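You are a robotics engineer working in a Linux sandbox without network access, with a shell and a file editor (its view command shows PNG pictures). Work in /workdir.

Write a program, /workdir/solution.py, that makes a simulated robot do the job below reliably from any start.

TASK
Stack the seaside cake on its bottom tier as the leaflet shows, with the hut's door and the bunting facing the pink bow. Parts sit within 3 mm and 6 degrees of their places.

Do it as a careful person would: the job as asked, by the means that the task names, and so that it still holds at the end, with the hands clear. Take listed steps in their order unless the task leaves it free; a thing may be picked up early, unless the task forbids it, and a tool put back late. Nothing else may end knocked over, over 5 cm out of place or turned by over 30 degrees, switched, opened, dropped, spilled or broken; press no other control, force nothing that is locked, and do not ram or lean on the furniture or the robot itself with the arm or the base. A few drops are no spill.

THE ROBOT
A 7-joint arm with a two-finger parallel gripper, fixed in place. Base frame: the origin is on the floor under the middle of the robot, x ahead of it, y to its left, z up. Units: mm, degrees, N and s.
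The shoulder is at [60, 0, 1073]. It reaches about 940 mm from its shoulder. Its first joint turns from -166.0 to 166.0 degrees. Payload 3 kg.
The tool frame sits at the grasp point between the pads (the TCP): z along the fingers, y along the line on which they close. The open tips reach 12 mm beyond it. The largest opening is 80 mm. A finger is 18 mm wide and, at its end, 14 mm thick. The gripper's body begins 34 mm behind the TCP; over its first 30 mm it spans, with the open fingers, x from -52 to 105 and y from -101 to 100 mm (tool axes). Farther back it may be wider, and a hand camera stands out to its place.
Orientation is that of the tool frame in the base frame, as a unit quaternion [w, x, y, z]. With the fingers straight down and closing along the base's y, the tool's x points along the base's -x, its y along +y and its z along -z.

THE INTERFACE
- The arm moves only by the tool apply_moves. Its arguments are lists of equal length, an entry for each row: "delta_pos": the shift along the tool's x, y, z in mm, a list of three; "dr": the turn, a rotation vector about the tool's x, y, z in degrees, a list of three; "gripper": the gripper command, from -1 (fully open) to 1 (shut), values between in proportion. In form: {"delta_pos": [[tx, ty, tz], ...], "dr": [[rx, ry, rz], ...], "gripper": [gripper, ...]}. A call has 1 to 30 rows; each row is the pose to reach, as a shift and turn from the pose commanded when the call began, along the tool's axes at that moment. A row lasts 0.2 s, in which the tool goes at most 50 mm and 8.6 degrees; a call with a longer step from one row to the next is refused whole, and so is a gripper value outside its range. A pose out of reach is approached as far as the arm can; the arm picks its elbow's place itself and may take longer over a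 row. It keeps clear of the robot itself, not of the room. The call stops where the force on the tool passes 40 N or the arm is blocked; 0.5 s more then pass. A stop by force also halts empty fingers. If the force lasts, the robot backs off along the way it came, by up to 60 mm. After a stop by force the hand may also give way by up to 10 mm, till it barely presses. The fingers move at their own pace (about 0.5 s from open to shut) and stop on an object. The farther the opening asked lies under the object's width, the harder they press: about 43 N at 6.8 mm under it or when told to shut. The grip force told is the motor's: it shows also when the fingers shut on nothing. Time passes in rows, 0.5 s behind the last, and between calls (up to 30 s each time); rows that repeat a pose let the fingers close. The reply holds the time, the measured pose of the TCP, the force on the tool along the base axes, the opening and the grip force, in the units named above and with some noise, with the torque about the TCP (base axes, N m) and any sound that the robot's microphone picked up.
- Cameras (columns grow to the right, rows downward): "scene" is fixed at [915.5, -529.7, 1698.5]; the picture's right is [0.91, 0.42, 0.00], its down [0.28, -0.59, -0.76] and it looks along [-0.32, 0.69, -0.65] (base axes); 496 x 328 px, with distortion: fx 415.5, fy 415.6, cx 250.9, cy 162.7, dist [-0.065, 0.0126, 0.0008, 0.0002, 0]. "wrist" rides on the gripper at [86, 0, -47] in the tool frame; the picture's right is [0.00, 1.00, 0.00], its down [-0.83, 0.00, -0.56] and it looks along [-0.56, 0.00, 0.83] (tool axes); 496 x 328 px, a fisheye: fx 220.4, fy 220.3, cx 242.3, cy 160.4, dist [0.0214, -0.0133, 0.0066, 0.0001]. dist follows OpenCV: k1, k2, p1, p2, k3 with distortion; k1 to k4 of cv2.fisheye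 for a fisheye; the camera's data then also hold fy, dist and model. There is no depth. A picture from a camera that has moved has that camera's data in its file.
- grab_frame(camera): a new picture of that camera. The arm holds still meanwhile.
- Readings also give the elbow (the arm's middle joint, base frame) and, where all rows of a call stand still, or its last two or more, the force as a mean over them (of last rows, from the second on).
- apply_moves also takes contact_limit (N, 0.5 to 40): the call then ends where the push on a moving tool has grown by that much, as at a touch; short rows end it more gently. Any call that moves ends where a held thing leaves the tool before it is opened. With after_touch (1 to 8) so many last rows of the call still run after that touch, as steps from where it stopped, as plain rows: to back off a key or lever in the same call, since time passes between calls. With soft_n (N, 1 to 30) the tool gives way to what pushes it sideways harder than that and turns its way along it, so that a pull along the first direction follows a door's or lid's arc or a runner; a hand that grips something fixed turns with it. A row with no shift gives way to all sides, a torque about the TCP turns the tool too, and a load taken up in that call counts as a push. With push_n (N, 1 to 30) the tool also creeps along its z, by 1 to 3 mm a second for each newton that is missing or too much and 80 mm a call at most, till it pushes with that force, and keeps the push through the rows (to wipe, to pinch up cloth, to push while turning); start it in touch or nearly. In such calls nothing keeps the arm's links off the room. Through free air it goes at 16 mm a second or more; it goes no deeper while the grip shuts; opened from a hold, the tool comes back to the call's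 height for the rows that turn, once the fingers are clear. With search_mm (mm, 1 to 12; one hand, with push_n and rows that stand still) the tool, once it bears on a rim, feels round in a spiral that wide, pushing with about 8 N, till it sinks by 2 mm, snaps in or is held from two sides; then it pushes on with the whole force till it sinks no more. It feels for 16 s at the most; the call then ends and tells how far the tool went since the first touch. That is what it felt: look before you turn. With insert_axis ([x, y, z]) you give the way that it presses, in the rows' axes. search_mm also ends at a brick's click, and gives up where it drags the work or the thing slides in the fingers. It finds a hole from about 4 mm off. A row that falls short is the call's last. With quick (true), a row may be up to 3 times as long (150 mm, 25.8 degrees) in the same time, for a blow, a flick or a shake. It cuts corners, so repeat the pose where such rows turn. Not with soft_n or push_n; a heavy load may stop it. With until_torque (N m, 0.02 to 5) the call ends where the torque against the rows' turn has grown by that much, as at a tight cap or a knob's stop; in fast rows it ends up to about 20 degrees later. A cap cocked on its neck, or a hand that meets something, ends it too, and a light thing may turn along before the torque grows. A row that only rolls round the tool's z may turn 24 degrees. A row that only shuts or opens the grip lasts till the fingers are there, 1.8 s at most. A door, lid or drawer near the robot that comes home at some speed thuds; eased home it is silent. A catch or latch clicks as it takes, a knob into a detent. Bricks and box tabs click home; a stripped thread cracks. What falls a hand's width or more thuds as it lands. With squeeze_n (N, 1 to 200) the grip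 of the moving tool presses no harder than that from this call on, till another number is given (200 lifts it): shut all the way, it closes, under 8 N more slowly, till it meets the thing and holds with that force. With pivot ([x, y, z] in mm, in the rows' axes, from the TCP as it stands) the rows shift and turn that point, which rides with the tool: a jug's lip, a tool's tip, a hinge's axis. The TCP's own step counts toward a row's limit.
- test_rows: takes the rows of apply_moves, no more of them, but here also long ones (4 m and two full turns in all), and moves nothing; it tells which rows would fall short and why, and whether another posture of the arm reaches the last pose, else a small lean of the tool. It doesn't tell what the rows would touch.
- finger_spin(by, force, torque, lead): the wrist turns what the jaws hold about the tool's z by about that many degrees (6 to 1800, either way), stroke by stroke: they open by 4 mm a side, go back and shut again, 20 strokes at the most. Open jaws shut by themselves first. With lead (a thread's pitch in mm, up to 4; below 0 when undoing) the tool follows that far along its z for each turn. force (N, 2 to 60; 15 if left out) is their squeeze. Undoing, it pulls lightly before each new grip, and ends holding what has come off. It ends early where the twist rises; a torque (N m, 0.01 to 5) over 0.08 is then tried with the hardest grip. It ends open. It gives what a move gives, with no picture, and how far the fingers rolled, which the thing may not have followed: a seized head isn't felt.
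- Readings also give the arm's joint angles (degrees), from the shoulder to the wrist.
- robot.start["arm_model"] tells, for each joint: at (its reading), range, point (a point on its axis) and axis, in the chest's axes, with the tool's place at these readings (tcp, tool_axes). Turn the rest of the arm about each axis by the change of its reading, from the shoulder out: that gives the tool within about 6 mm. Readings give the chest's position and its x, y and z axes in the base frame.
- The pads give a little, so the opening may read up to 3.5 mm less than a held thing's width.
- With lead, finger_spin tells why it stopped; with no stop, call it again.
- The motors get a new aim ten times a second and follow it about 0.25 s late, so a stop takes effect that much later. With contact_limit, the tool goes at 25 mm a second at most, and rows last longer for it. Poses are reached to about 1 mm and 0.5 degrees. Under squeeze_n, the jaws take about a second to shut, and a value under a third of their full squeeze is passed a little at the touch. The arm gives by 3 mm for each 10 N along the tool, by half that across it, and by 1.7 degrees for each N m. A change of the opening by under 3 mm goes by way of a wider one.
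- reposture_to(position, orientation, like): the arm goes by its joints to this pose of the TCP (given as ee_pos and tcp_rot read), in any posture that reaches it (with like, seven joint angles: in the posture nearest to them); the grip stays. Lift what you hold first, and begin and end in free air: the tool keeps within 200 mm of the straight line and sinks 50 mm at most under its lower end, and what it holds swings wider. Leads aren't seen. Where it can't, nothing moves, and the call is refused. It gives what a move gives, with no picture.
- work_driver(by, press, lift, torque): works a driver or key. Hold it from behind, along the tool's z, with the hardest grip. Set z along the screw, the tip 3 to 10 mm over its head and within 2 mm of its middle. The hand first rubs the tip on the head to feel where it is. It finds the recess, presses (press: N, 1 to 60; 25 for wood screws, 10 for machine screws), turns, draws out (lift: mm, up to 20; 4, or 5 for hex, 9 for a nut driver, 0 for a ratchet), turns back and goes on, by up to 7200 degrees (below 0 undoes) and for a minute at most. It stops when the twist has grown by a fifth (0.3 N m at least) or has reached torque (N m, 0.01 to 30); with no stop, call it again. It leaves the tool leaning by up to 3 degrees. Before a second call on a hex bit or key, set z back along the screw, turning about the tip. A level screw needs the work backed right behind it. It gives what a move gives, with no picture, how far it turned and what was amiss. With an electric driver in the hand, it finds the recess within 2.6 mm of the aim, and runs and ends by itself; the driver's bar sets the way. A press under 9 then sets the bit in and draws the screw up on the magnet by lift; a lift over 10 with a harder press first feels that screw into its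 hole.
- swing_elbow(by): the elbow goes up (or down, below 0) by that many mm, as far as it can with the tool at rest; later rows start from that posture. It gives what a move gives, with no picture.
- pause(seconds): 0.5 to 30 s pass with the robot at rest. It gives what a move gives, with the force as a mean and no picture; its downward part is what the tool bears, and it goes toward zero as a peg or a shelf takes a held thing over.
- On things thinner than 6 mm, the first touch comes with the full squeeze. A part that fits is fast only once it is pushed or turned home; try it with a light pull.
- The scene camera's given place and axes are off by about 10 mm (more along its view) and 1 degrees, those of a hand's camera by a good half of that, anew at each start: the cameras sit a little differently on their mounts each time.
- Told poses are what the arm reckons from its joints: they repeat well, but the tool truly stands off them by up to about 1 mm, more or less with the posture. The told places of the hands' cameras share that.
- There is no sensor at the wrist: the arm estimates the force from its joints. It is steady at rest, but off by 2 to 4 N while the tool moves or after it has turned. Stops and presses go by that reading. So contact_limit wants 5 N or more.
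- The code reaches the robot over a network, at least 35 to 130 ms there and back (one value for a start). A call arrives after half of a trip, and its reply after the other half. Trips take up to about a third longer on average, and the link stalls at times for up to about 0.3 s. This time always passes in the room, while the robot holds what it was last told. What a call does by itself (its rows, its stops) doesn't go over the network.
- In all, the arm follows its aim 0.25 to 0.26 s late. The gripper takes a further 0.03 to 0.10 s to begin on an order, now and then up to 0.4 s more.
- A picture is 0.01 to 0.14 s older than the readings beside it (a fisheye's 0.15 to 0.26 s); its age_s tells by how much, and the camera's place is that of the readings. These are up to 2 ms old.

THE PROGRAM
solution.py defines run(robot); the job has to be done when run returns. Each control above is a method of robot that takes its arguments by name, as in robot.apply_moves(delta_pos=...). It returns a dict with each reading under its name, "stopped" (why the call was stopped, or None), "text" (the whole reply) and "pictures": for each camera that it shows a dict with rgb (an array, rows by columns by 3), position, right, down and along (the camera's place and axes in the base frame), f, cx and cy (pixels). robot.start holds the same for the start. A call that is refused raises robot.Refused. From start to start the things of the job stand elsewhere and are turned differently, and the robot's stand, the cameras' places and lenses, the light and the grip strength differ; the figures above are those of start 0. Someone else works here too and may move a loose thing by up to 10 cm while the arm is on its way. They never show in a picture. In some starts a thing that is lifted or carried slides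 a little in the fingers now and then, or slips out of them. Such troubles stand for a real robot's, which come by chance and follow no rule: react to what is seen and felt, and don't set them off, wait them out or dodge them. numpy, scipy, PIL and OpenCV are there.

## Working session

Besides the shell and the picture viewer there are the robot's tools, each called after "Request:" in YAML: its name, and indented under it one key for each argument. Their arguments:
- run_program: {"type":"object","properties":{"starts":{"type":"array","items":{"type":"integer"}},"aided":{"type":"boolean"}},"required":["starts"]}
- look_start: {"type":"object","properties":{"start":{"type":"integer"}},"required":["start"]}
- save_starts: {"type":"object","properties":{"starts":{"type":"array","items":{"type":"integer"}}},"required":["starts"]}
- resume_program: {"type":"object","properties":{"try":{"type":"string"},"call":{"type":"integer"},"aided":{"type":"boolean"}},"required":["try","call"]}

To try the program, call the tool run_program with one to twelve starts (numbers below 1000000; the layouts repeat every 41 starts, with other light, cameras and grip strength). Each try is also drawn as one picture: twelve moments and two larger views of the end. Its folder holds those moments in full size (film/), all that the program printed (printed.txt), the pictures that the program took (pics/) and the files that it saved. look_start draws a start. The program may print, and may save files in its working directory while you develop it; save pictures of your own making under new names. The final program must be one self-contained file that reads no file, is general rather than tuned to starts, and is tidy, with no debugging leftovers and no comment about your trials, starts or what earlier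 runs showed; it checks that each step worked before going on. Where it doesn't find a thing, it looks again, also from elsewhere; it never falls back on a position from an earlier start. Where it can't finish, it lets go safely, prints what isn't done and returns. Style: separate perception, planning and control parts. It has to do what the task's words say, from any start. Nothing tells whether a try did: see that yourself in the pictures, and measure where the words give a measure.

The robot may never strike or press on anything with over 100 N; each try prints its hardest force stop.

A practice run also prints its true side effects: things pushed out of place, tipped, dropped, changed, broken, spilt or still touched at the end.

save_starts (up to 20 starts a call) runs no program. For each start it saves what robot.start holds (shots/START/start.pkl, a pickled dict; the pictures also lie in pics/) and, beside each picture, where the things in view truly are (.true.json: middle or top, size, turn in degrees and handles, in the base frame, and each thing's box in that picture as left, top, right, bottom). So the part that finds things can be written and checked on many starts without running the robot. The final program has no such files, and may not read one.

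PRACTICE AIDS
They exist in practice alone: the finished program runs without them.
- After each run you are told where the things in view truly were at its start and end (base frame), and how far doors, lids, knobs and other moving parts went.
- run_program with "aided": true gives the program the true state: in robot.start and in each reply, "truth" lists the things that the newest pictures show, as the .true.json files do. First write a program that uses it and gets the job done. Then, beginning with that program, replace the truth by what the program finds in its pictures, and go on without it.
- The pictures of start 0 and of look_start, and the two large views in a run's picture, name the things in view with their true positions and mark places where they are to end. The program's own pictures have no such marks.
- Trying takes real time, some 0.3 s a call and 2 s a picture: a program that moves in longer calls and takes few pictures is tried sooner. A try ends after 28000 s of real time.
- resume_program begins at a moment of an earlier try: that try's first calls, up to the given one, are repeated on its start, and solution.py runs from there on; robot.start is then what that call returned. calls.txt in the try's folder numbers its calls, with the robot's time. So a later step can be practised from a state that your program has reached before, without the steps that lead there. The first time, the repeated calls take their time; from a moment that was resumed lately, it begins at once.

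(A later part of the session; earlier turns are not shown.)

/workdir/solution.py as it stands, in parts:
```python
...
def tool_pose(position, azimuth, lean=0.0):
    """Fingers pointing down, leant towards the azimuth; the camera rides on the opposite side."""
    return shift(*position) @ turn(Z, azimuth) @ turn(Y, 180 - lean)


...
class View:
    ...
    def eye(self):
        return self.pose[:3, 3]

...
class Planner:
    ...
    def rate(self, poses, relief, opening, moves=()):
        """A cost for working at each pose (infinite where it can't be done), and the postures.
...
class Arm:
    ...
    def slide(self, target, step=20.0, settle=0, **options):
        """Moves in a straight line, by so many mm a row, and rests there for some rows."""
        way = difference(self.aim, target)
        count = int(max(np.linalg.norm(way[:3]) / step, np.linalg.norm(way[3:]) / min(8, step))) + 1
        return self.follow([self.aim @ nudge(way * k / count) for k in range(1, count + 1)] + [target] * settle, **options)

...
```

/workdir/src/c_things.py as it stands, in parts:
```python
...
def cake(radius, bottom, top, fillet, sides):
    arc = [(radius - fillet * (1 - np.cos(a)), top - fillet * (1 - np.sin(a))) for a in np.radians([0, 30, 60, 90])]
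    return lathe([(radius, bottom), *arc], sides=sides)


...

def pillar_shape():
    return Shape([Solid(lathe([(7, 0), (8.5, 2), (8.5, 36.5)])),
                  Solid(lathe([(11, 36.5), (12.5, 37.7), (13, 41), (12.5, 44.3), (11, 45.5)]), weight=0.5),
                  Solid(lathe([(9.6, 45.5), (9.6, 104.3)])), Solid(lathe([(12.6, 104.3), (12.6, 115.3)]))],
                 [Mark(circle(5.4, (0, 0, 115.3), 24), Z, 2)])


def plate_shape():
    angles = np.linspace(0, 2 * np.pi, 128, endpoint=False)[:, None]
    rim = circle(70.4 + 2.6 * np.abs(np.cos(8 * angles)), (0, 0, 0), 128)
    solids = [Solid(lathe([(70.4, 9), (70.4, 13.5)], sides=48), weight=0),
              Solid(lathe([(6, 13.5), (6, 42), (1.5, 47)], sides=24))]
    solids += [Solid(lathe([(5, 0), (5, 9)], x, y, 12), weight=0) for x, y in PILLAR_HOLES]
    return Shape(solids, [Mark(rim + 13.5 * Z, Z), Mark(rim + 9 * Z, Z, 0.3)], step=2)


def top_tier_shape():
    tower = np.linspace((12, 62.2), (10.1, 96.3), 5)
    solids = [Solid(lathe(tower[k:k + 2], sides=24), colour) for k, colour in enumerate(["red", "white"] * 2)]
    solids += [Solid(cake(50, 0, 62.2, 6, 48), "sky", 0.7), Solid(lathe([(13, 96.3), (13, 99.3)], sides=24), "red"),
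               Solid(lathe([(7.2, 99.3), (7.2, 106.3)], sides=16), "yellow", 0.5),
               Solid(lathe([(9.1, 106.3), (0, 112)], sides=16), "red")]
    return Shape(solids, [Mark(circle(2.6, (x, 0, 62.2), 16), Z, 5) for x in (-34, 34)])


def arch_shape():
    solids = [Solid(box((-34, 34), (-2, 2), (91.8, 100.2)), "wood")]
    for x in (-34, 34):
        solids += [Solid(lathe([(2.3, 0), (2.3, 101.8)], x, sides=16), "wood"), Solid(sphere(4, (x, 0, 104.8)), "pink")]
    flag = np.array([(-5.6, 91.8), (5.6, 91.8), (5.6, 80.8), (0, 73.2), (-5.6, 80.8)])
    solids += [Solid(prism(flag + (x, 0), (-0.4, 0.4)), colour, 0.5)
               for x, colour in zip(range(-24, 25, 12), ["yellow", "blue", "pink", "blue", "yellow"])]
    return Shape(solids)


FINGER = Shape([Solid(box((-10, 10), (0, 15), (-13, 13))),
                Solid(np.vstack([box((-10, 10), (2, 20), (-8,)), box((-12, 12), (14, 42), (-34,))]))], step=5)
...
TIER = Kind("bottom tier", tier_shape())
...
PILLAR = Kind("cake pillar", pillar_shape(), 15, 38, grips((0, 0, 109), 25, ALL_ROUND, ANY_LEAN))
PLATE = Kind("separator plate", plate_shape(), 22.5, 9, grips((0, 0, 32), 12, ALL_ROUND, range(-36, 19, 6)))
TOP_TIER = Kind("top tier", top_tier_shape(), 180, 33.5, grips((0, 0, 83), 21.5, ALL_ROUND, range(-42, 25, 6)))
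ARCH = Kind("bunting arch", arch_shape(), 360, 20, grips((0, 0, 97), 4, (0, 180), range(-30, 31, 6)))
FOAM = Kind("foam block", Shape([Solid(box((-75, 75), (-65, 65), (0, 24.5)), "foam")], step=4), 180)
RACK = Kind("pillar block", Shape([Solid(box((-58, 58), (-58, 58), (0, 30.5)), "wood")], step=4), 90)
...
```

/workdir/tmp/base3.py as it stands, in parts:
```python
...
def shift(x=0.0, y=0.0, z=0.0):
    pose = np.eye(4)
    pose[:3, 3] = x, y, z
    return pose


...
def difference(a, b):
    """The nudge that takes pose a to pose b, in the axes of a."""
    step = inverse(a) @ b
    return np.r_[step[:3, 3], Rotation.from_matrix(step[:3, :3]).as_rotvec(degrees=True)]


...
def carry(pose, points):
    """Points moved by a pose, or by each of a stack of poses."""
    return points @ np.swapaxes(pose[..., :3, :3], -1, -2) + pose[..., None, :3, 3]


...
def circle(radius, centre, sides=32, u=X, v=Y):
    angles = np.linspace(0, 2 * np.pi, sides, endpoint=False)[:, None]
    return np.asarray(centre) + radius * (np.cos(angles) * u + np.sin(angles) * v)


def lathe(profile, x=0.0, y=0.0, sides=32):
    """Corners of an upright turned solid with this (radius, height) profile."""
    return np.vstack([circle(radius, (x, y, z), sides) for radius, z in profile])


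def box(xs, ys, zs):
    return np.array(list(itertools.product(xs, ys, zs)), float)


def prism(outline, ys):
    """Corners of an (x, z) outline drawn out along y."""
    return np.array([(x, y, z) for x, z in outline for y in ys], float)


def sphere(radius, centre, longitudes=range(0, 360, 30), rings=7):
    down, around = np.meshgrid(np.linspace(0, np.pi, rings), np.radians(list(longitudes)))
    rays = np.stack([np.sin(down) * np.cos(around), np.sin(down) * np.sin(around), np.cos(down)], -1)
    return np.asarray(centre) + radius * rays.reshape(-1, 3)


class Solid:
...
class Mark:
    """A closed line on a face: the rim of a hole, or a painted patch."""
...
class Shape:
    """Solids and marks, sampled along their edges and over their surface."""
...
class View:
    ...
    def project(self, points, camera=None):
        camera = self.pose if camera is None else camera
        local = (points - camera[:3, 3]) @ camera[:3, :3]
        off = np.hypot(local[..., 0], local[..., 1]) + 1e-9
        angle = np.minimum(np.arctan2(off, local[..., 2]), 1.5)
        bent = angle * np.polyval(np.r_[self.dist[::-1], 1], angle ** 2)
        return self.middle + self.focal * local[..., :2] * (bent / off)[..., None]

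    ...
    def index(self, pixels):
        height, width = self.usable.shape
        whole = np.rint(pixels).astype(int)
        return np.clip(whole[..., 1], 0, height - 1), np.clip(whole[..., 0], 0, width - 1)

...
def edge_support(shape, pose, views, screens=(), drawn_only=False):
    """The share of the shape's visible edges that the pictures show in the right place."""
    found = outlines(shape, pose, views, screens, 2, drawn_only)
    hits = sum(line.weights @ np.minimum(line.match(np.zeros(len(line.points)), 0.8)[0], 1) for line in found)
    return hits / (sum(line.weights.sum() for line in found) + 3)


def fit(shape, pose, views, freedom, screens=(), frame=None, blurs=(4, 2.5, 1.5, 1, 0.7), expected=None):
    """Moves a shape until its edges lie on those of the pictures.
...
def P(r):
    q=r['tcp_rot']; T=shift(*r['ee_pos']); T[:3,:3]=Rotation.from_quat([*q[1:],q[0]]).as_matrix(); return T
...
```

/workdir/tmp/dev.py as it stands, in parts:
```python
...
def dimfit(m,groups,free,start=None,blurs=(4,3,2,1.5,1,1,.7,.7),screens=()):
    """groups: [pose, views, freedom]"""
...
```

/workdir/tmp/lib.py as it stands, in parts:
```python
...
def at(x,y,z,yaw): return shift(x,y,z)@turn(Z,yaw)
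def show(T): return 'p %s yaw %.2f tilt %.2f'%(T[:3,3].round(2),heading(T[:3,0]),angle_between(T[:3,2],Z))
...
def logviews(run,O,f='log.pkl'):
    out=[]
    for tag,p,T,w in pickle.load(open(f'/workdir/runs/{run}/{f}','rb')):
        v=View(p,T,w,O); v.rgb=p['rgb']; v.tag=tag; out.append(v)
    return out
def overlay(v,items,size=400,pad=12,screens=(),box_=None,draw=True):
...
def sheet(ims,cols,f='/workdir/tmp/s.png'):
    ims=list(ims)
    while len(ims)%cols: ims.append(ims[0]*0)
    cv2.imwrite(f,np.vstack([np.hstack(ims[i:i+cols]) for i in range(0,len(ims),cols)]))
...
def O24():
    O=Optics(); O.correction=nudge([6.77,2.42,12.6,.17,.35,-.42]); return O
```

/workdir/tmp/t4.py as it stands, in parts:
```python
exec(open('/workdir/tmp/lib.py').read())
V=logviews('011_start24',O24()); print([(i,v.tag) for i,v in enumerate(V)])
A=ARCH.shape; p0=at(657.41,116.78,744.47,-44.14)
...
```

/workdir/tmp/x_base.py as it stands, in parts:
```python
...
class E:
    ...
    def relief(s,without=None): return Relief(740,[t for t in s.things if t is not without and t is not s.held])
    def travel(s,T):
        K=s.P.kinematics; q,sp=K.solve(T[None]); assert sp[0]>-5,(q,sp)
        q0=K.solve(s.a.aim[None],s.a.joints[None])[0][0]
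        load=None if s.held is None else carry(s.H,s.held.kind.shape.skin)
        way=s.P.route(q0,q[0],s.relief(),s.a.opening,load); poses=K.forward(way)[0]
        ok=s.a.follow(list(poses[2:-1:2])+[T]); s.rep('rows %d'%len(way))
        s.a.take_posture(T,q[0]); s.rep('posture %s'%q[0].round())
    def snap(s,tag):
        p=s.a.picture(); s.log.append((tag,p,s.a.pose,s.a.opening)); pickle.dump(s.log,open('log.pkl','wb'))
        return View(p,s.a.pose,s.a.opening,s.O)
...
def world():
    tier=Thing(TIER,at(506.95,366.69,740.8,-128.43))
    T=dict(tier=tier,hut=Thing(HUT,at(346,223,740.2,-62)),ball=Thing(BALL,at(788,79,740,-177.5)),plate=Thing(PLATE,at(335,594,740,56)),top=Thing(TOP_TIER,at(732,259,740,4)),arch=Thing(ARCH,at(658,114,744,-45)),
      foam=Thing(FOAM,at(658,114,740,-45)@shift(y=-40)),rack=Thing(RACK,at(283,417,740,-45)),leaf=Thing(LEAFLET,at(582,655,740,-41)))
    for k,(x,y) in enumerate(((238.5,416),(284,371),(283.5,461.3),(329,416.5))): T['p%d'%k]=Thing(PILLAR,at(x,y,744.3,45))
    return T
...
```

View /workdir/tmp/s.png

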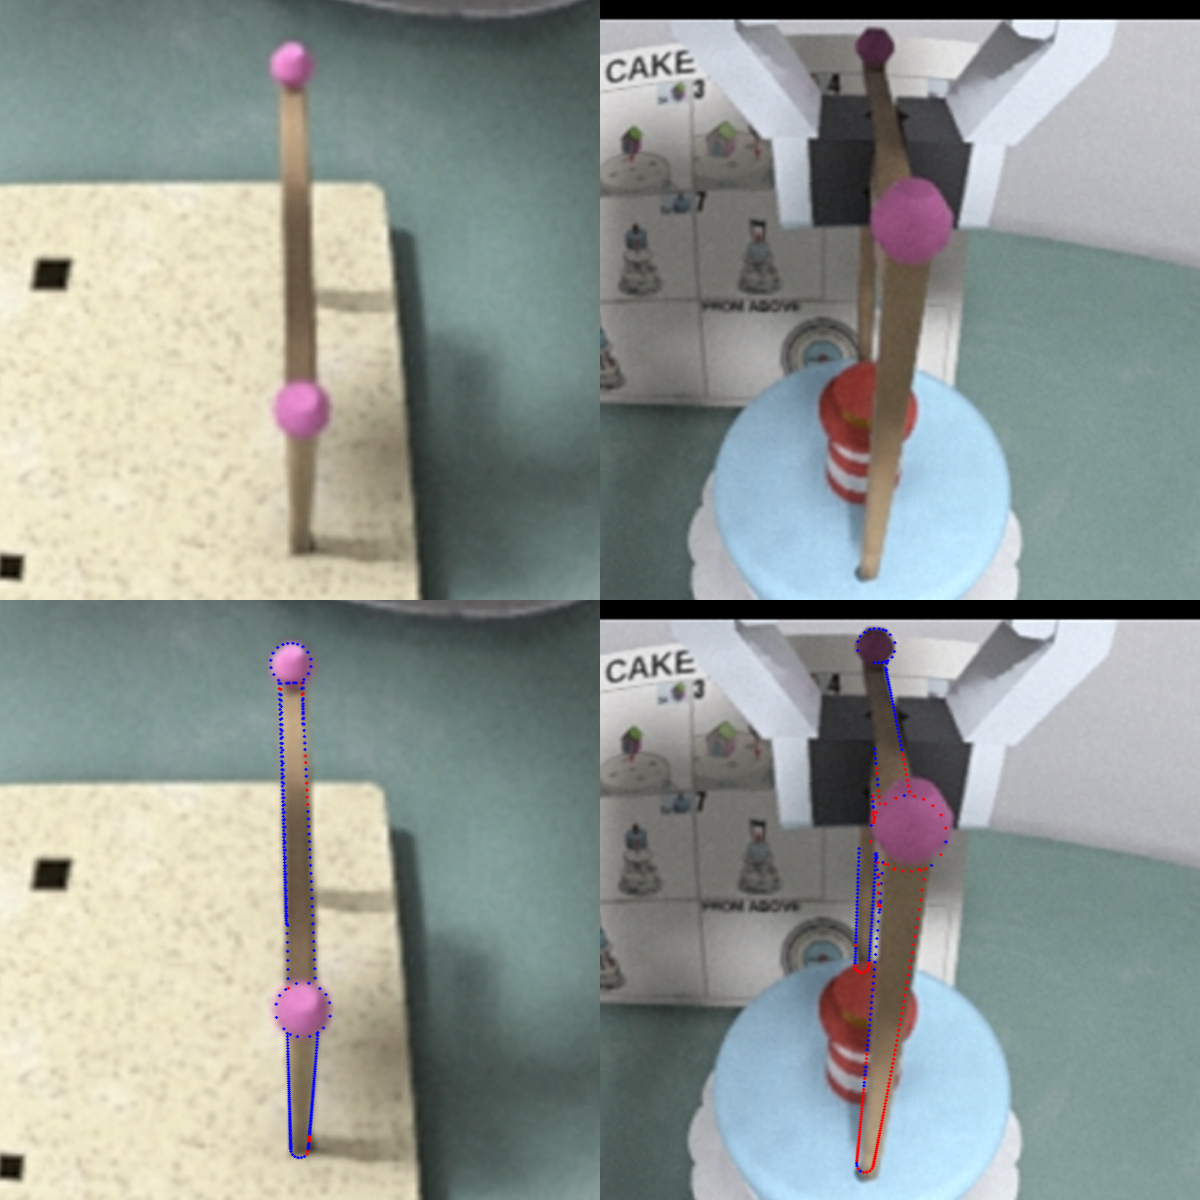

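```bash
cd /workdir; cat >> tmp/x_base.py <<'EOF'
MOUNT=np.eye(4); MOUNT[:3,:3]=Rotation.from_matrix(np.array([[0,1,0],[-.827,0,-.562],[-.562,0,.827]]).T).as_matrix(); MOUNT[:3,3]=86,0,-47.5
def lookpose(p,az,el,d):
    T=tool_pose([0,0,0],az,56-el); C=T@MOUNT; T[:3,3]=np.array(p)-C[:3,2]*d-C[:3,3]; return T
def look(e,p,opts,tag):
    for az,el,d in opts:
        T=lookpose(p,az,el,d); c,q=e.P.rate(T[None],e.relief(),80)
        print(tag,az,el,d,c)
        if np.isfinite(c[0]): e.travel(T); e.a.slide(T,settle=1); e.snap(tag)
EOF
cat > tmp/x6.py <<'EOF'
def run(robot):
    T=world(); e=E(robot,list(T.values())); e.rep=lambda t:None
    look(e,[658,114,825],[(45,35,130),(15,35,130),(75,40,130),(-135,45,140),(-100,45,140),(-170,50,140),(-45,50,140),(45,70,130),(-135,70,130)],'arch')
    look(e,[506,367,790],[(-38,35,230),(-10,35,230),(-70,35,230),(40,35,230),(130,50,230)],'tier')
    look(e,[283,417,820],[(50,45,170),(0,40,170),(110,40,170),(-130,45,170),(60,70,170)],'pillars')
    look(e,[630,86,765],[(30,60,150),(-30,60,150),(100,60,150)],'foam')
EOF
cat src/[a-g]_*.py tmp/x_base.py tmp/x6.py > solution.py
```

```text
(no output)
```

Request:
run_program:
  starts: [24]
  aided: true

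```text
start 24: the program ran to its end; ended at 82 s after 52 calls; force stops 0; side effects: none; picture: runs/012_start24/film.png
truly, at the start (base frame, mm): bottom tier middle [506.0, 368.0, 780.0], turned -129.0 degrees; cake pillar middle [238.0, 417.0, 801.0], turned -45.0 degrees; cake pillar middle [283.0, 372.0, 801.0], turned -45.0 degrees; cake pillar middle [283.0, 462.0, 801.0], turned -45.0 degrees; cake pillar middle [328.0, 417.0, 801.0], turned -45.0 degrees; separator plate middle [335.0, 594.0, 763.0], turned 56.0 degrees; top tier middle [732.0, 259.0, 796.0], turned 4.0 degrees; beach hut middle [346.0, 224.0, 775.0], turned -63.0 degrees; beach ball middle [788.0, 79.0, 762.0], turned -177.0 degrees; bunting arch middle [658.0, 114.0, 799.0], turned -45.0 degrees; leaflet middle [582.0, 655.0, 873.0], turned -41.0 degrees
truly, at the end (base frame, mm): bottom tier middle [506.0, 368.0, 780.0], turned -129.0 degrees; cake pillar middle [238.0, 417.0, 801.0], turned -45.0 degrees; cake pillar middle [283.0, 372.0, 801.0], turned -45.0 degrees; cake pillar middle [283.0, 462.0, 801.0], turned -45.0 degrees; cake pillar middle [328.0, 417.0, 801.0], turned -45.0 degrees; separator plate middle [335.0, 594.0, 763.0], turned 56.0 degrees; top tier middle [732.0, 259.0, 796.0], turned 4.0 degrees; beach hut middle [346.0, 224.0, 775.0], turned -63.0 degrees; beach ball middle [788.0, 79.0, 762.0], turned -177.0 degrees; bunting arch middle [658.0, 114.0, 799.0], turned -45.0 degrees
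arch 45 35 130 [1.55523539]
arch 15 35 130 [inf]
arch 75 40 130 [0.]
arch -135 45 140 [inf]
arch -100 45 140 [inf]
arch -170 50 140 [0.03649491]
arch -45 50 140 [0.]
arch 45 70 130 [0.]
arch -135 70 130 [inf]
tier -38 35 230 [inf]
tier -10 35 230 [0.4781654]
tier -70 35 230 [inf]
tier 40 35 230 [inf]
tier 130 50 230 [0.]
pillars 50 45 170 [1.71682554]
pillars 0 40 170 [0.65796055]
pillars 110 40 170 [1.03831505]
pillars -130 45 170 [0.]
pillars 60 70 170 [0.]
foam 30 60 150 [0.]
foam -30 60 150 [inf]
foam 100 60 150 [inf]
```

```bash
cd /workdir; cat > tmp/t5.py <<'EOF'
exec(open('/workdir/tmp/lib.py').read())
V=logviews('012_start24',O24()); print([(i,v.tag) for i,v in enumerate(V)])
A=ARCH.shape
p0=fit(A,at(658,114,744,-45),V[:5],(3,3,.5,2,.5,3)); print(show(p0))
sheet([overlay(V[i],[(A,p0)],500,draw=False,pad=6) for i in (0,1,2,4)]+[overlay(V[i],[(A,p0)],500,pad=6) for i in (0,2)],3)
EOF
python3 tmp/t5.py
```

```text
[(0, 'arch'), (1, 'arch'), (2, 'arch'), (3, 'arch'), (4, 'arch'), (5, 'tier'), (6, 'tier'), (7, 'pillars'), (8, 'pillars'), (9, 'pillars'), (10, 'pillars'), (11, 'pillars'), (12, 'foam')]
p [660.24 114.23 744.82] yaw -44.60 tilt 2.01
```

View /workdir/tmp/s.png

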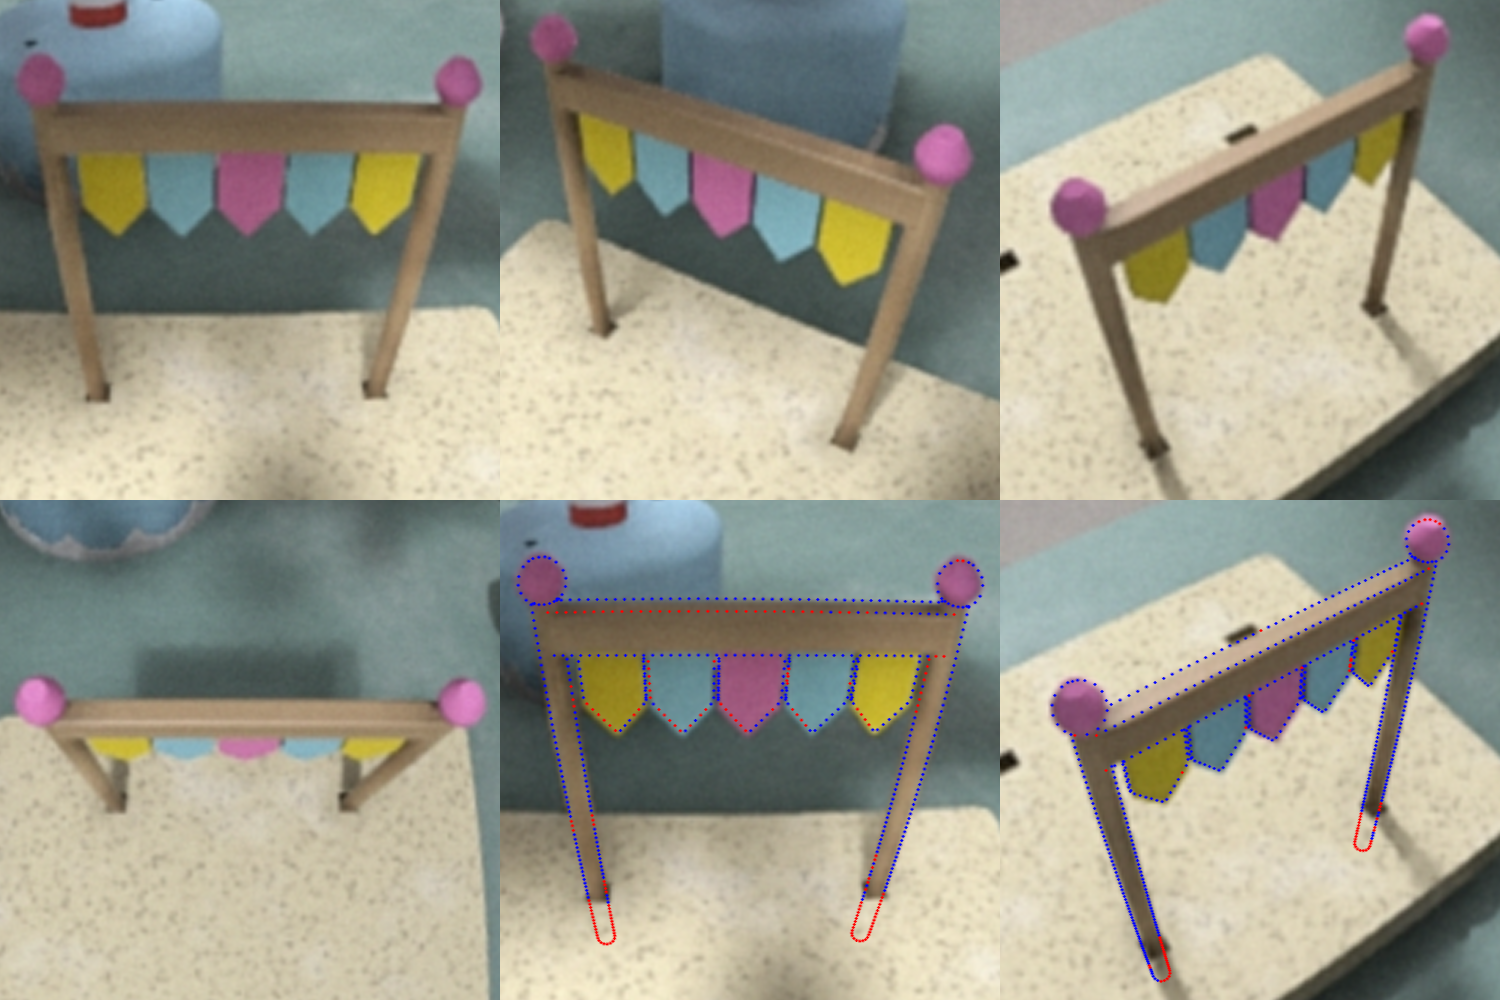

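```bash
cd /workdir; cat > tmp/t5.py <<'EOF'
exec(open('/workdir/tmp/lib.py').read())
V=logviews('012_start24',O24()); W=logviews('011_start24',O24()); U=logviews('010_start24',O24())
foam=at(658,114,740,-45)@shift(y=-40); foam=fit(FOAM.shape,foam,V[:5]+V[12:],(3,3,1,.01,.01,3)); print(show(foam),edge_support(FOAM.shape,foam,V[:5]+V[12:]))
G=[[at(660.24,114.23,744.4,-44.6),V[:5]+[W[15]],(3,3,.1,2,2,3)]]
G[0][0]=fit(ARCH.shape,G[0][0],G[0][1],G[0][2],[(FOAM.shape,foam)])
A=dimfit(m_arch,G,['hx','rl','z0','z1','t','zk','rk','fw','fp','f1','f2','fy'],screens=[(FOAM.shape,foam)],blurs=(2,1.5,1,1,.7,.7,.7))
print(difference(foam,G[0][0]))
rack=fit(RACK.shape,at(283,417,740,-45),V[7:12],(3,3,1,.01,.01,3)); print(show(rack),edge_support(RACK.shape,rack,V[7:12]))
G=[[at(x,y,744.3,45),V[7:12],(3,3,.1,1,1,.01)] for x,y in ((238.5,416),(284,371),(283.5,461.3),(329,416.5))]
P=dimfit(m_pillar,G,['rs','rc','zc','rk','k0','k1','rp','rh','H'],screens=[(RACK.shape,rack)],blurs=(3,2,1.5,1,1,.7,.7,.7))
for g in G: print(difference(rack,g[0]).round(1))
ims=[overlay(V[i],[(P,g[0]) for g in G],500,pad=6,draw=d) for d in (0,1) for i in (7,9,10)]
ims+=[overlay(V[i],[(TIER.shape,at(506.95,366.69,740.8,-128.43))],500,pad=6,draw=0) for i in (5,6)]+[overlay(V[12],[(FOAM.shape,foam)],500,pad=6)]
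sheet(ims,3)
EOF
python3 tmp/t5.py
```

```text
p [633.39  87.05 740.43] yaw -44.53 tilt 0.00 0.8126180698234954
m_arch hx=33.97(0.02) rl=2.40(0.02) z0=92.44(0.11) z1=99.90(0.11) t=2.24(0.02) zk=105.23(0.11) rk=4.04(0.03) fw=5.65(0.04) fp=12.06(0.03) f1=79.58(0.24) f2=72.19(0.24) fy=-0.01(0.06)
     p [660.34 114.21 744.79] yaw -44.61 tilt 2.08 0.8
[ 0.16113418 38.2588584   4.36224391  2.06857258 -0.20206212 -0.08360214]
p [283.5  416.42 740.83] yaw -44.52 tilt 0.00 0.5382460189118444
m_pillar rs=9.66(0.02) rc=12.58(0.02) zc=104.56(0.08) rk=13.25(0.04) k0=36.96(0.18) k1=46.62(0.11) rp=9.12(0.26) rh=5.31(0.02) H=115.63(0.05)
     p [238.35 415.93 744.31] yaw 45.00 tilt 0.22 0.61
     p [283.8  371.27 744.37] yaw 45.00 tilt 0.11 0.66
     p [282.94 461.5  744.26] yaw 45.00 tilt 0.12 0.66
     p [328.35 416.65 744.27] yaw 45.00 tilt 0.18 0.65
[-31.8 -32.    3.5  -0.2  -0.1  89.5]
[ 31.9 -32.    3.5  -0.   -0.1  89.5]
[-32.   31.7   3.4  -0.1   0.1  89.5]
[31.8 31.6  3.4 -0.1  0.2 89.5]
```

View /workdir/tmp/s.png

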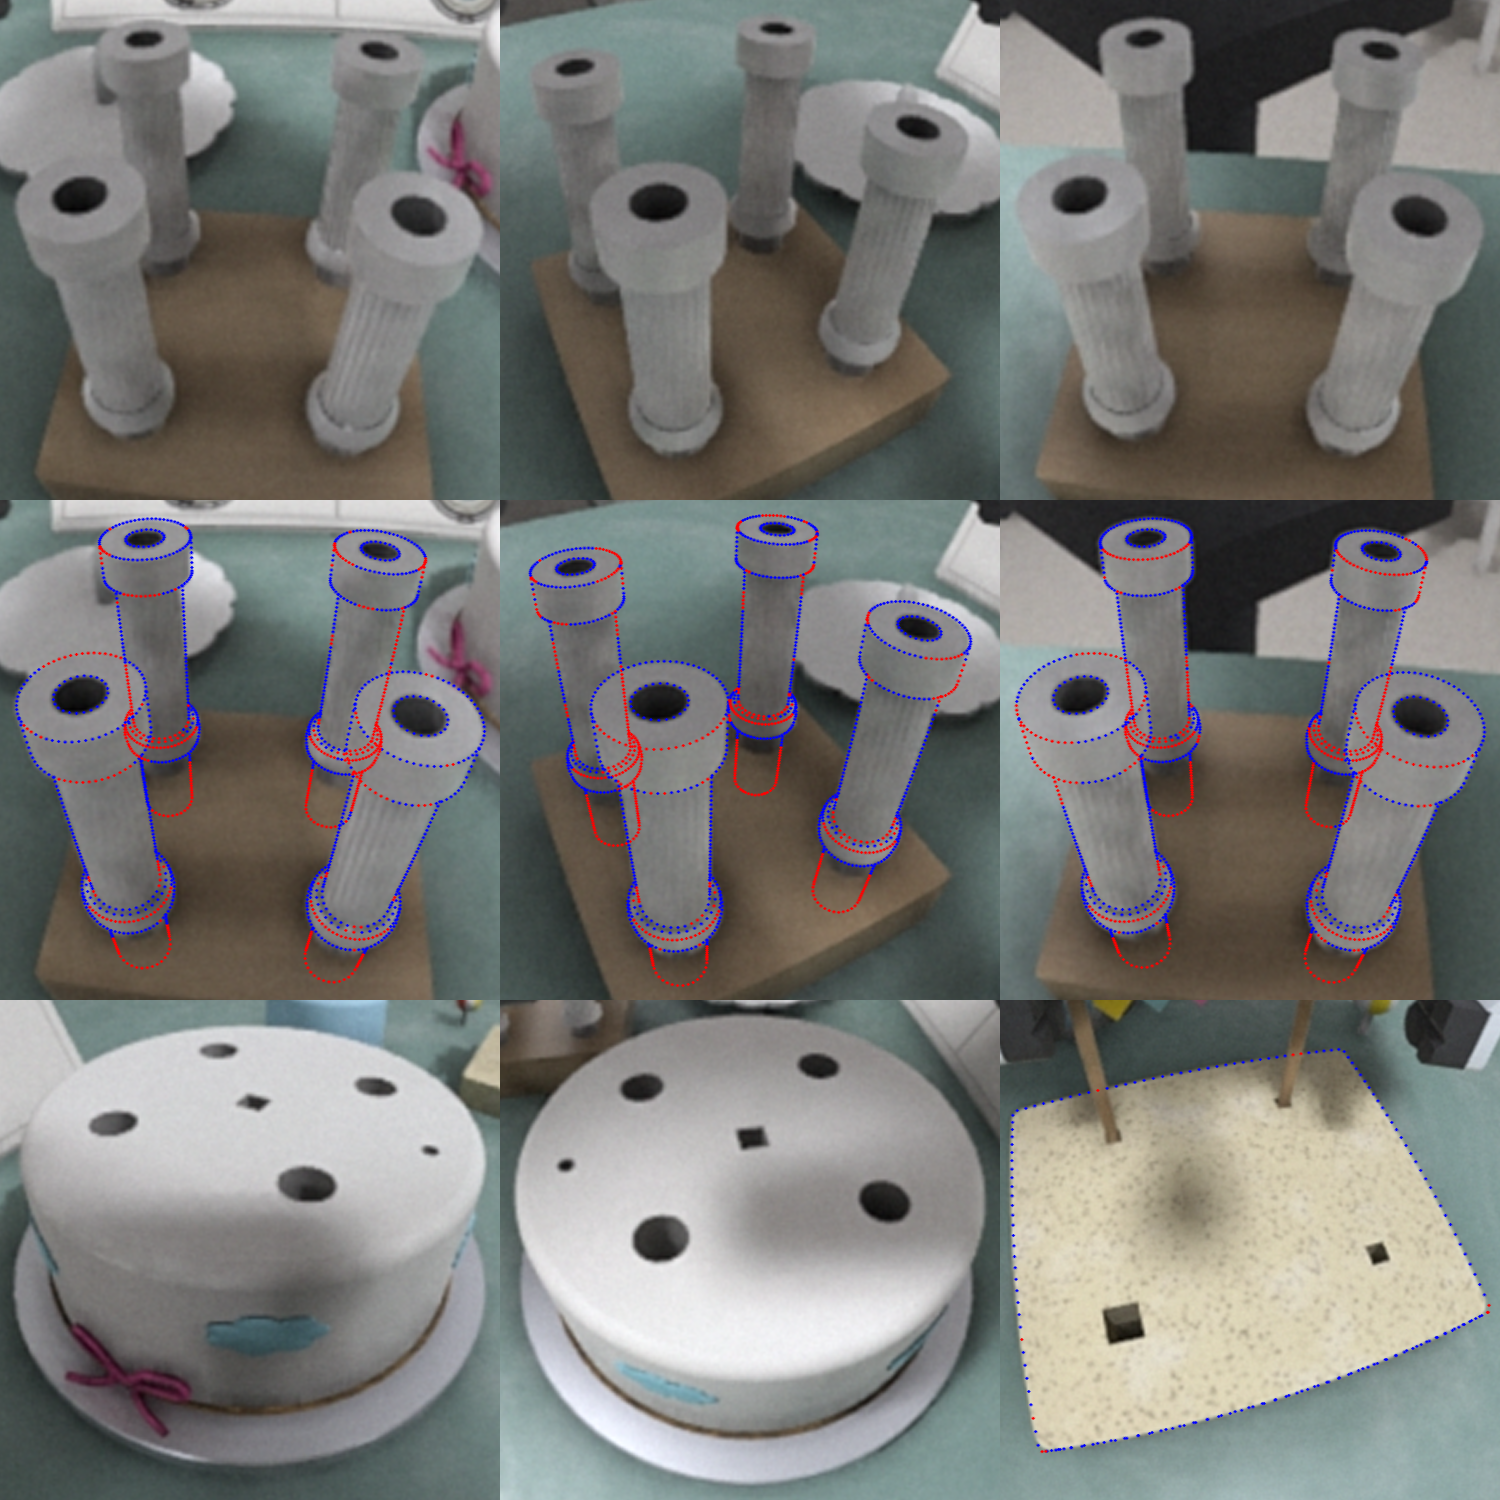

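```bash
cd /workdir; cat > tmp/t5.py <<'EOF'
exec(open('/workdir/tmp/lib.py').read())
V=logviews('012_start24',O24()); W=logviews('011_start24',O24()); U=logviews('010_start24',O24())
G=[[at(283.5,416.4,740.5,-44.5),V[7:12],(3,3,.1,.01,.01,3)]]
dimfit(m_block,G,['w','d','h'],blurs=(3,2,1.5,1,1,.7,.7,.7))
hv=[v for v in U if v.tag=='hover'][2:]+[W[1]]
G=[]
for v in hv:
    p=shift(z=-109)@shift(*v.tool[:3,3]); p=fit(PILLAR.shape,p,[v],[1,1,.2,1,1,.01],frame=shift(*v.tool[:3,3])); G.append([p,[v],(1,1,.1,1,1,.01)])
P=dimfit(m_pillar,G,['rs','rc','zc','rk','k0','k1','rp'],start=dict(H=115.5),blurs=(3,2,1.5,1,1,.7,.7,.7))
ims=[]
for d in (0,1):
  for g in G[:4]:
    c=g[1][0].project(carry(g[0],np.array([[0,0,25.]])))[0]; ims.append(overlay(g[1][0],[(P,g[0])],380,draw=d,box_=[*(c-45),*(c+45)]))
top=at(507.74,366.23,901.66,51.66)
ims+=[overlay(W[i],[(TOP_TIER.shape,top)],380,draw=0) for i in (12,13,14)]+[overlay(W[8],[(TOP_TIER.shape,at(732.44,257.69,740.53,4))],380,draw=0)]
sheet(ims,4)
EOF
python3 tmp/t5.py
```

```text
m_block w=57.73(0.05) d=57.83(0.05) h=29.99(0.14)
     p [283.46 416.37 741.25] yaw -44.52 tilt 0.00 0.56
m_pillar rs=9.57(0.02) rc=12.50(0.04) zc=104.43(0.06) rk=13.02(0.05) k0=36.12(0.34) k1=45.96(0.16) rp=8.68(0.07)
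     p [514.64 311.87 833.27] yaw 0.00 tilt 0.35 0.71
     p [561.13 372.15 832.29] yaw 0.00 tilt 0.27 0.71
     p [500.47 417.81 832.26] yaw -0.00 tilt 1.14 0.79
     p [454.81 359.55 832.48] yaw 0.00 tilt 0.89 0.72
     p [454.37 360.27 832.85] yaw 0.00 tilt 0.33 0.77
```

View /workdir/tmp/s.png

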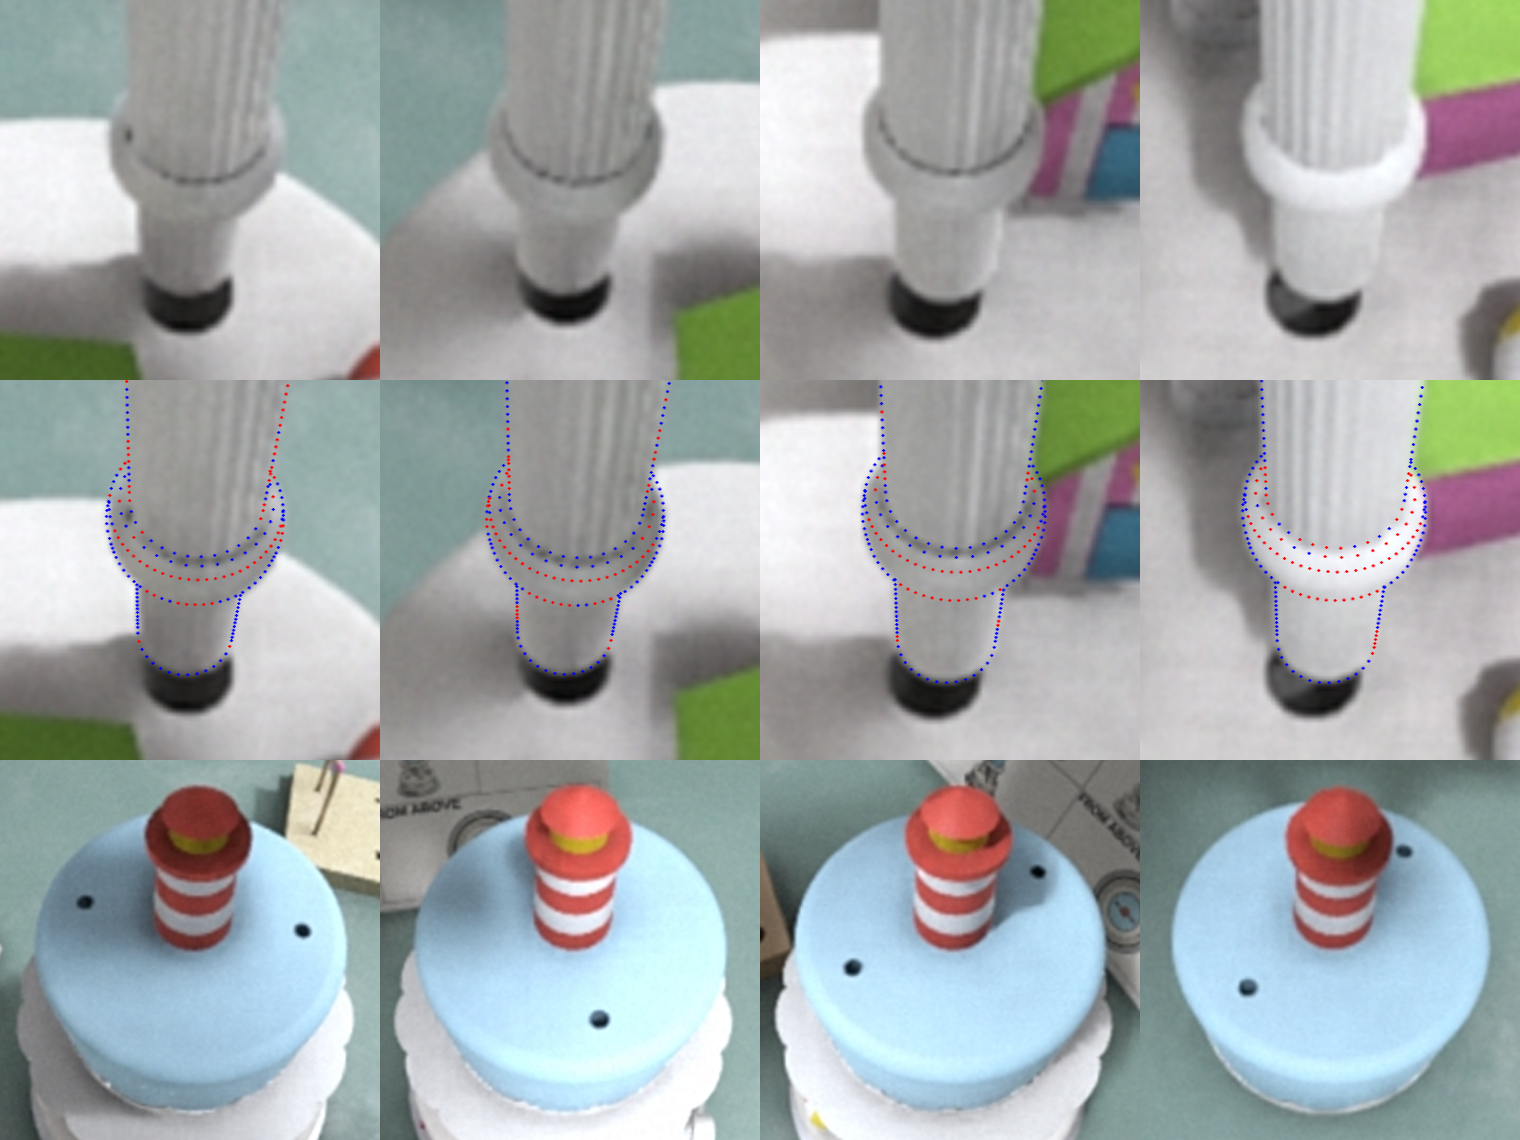

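```bash
cd /workdir; python3 - <<'EOF'
s=open('src/c_things.py').read()
a=s.index('def pillar_shape'); b=s.index('def plate_shape')
s=s[:a]+'''def pillar_shape():
    collar = [(9.6 + 3.5 * np.cos(a), 41.7 + 4.3 * np.sin(a)) for a in np.radians(np.arange(-90, 91, 22.5))]
    return Shape([Solid(lathe([(7.2, 0), (8.7, 2), (8.7, 37.4)])), Solid(lathe(collar, sides=24), weight=0.5),
                  Solid(lathe([(9.6, 46), (9.6, 104.4)]), weight=0.6), Solid(lathe([(12.5, 104.4), (12.5, 115.5)]))],
                 [Mark(circle(5.3, (0, 0, 115.5), 24), Z, 2)])


'''+s[b:]
a=s.index('def arch_shape'); b=s.index('FINGER =')
s=s[:a]+'''def arch_shape():
    solids = [Solid(box((-34, 34), (-2.25, 2.25), (92.4, 99.9)), "wood")]
    for x in (-34, 34):
        solids += [Solid(lathe([(2.4, 0), (2.4, 102)], x, sides=16), "wood"), Solid(sphere(4, (x, 0, 105.2)), "pink")]
    flag = np.array([(-5.65, 92.4), (5.65, 92.4), (5.65, 79.6), (0, 72.2), (-5.65, 79.6)])
    solids += [Solid(prism(flag + (x, 0), (-0.4, 0.4)), colour, 0.5)
               for x, colour in zip(range(-24, 25, 12), ["yellow", "blue", "pink", "blue", "yellow"])]
    return Shape(solids)


'''+s[b:]
s=s.replace('''    tower = np.linspace((12, 62.2), (10.1, 96.3), 5)
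    solids = [Solid(lathe(tower[k:k + 2], sides=24), colour) for k, colour in enumerate(["red", "white"] * 2)]''','''    tower = np.linspace((12, 62.2), (10.1, 96.3), 6)
    solids = [Solid(lathe(tower[k:k + 2], sides=24), "white" if k % 2 else "red") for k in range(5)]''')
open('src/c_things.py','w').write(s)
EOF
cat > tmp/t5.py <<'EOF'
exec(open('/workdir/tmp/lib.py').read())
W=logviews('011_start24',O24())
def m_top2(R=50,H=62.2,f=6,hx=34,rh=2.6,r0=12,r1=10.1,z1=69,z2=75.8,z3=82.6,z4=89.4,zg=96.3,rg=13,hg=3,rl=7.2,zl=106.3,rr=9.1):
    S=[Solid(cake(R,0,H,f,48),'sky',.7)]; zs=[H,z1,z2,z3,z4,zg]
    for k in range(5): S.append(Solid(lathe([(r0+(r1-r0)*(zs[j]-H)/(zg-H),zs[j]) for j in (k,k+1)],sides=24),['red','white'][k%2]))
    S+=[Solid(lathe([(rg,zg),(rg,zg+hg)],sides=24),'red'),Solid(lathe([(rl,zg+hg),(rl,zl)],sides=16),'yellow',.5),Solid(lathe([(rr,zl),(0,112)],sides=16),'red')]
    return Shape(S,[Mark(circle(rh,(x,0,H),16),Z,5) for x in (-hx,hx)])
G=[[at(507.74,366.23,901.66,51.66),W[11:15],(1,1,.3,.2,.2,1)],[at(732.44,257.69,740.53,4),[W[8]],(1,1,.1,.01,.01,1)],[shift(*W[9].tool[:3,3])@at(0,0,-83,51.6),[W[9]],(1,1,.5,.5,.5,1)]]
P=dimfit(m_top2,G,['R','H','f','hx','rh','r0','r1','z1','z2','z3','z4','zg','rg','hg','rl','zl','rr'],blurs=(2,1.5,1,1,.7,.7,.7))
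ims=[overlay(W[i],[(P,G[0][0])],500) for i in (11,12)]+[overlay(W[9],[(P,G[2][0])],500)]
ims+=[overlay(W[i],[(P,G[0][0])],500,draw=0,box_=[205,120,285,200]) for i in (16,17)]+[overlay(W[5],[(PLATE.shape,shift(*W[5].tool[:3,3])@at(0,0,-32,-38.4))],500,pad=40)]
sheet(ims,3)
EOF
python3 tmp/t5.py; grep -n "" runs/011_start24/calls.txt | sed -n 160,200p | cut -c1-100
```

```text
m_top2 R=49.90(0.04) H=62.40(0.15) f=5.89(0.14) hx=33.90(0.04) rh=2.55(0.02) r0=11.91(0.04) r1=10.13(0.05) z1=70.55(0.15) z2=79.44(0.15) z3=79.44(0.15) z4=87.64(0.15) zg=96.27(0.15) rg=12.95(0.03) hg=2.95(0.07) rl=7.10(0.07) zl=106.23(0.14) rr=9.12(0.04)
     p [507.63 366.25 901.68] yaw 51.65 tilt 0.04 0.84
     p [732.32 257.57 740.72] yaw 4.12 tilt 0.02 0.87
     p [507.18 365.67 947.6 ] yaw 51.72 tilt 0.34 0.83
160:160 281.5 s grab_frame
161:161 284.5 s apply_moves
162:162 285.4 s reposture_to
163:163 285.5 s grab_frame
164:164 288.5 s apply_moves
165:165 289.4 s reposture_to
166:166 289.4 s grab_frame
167:167 292.4 s apply_moves
168:168 293.6 s reposture_to
169:169 294.8 s apply_moves
170:170 294.9 s grab_frame
171:171 296.9 s apply_moves
172:172 299.3 s apply_moves
173:173 301.1 s apply_moves
174:174 304.5 s apply_moves
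175:175 305.4 s reposture_to
176:176 307.2 s apply_moves
177:177 307.2 s grab_frame
178:178 308.3 s apply_moves
179:179 309.8 s apply_moves
180:180 311.3 s apply_moves
181:181 311.4 s grab_frame
182:182 312.6 s apply_moves
183:183 314.8 s apply_moves
184:184 314.9 s grab_frame
185:185 318.3 s apply_moves
186:186 319.2 s reposture_to
187:187 319.3 s grab_frame
188:188 322.4 s apply_moves
189:189 323.4 s reposture_to
190:190 323.5 s grab_frame
191:191 326.6 s apply_moves
192:192 327.6 s reposture_to
193:193 327.7 s grab_frame
```

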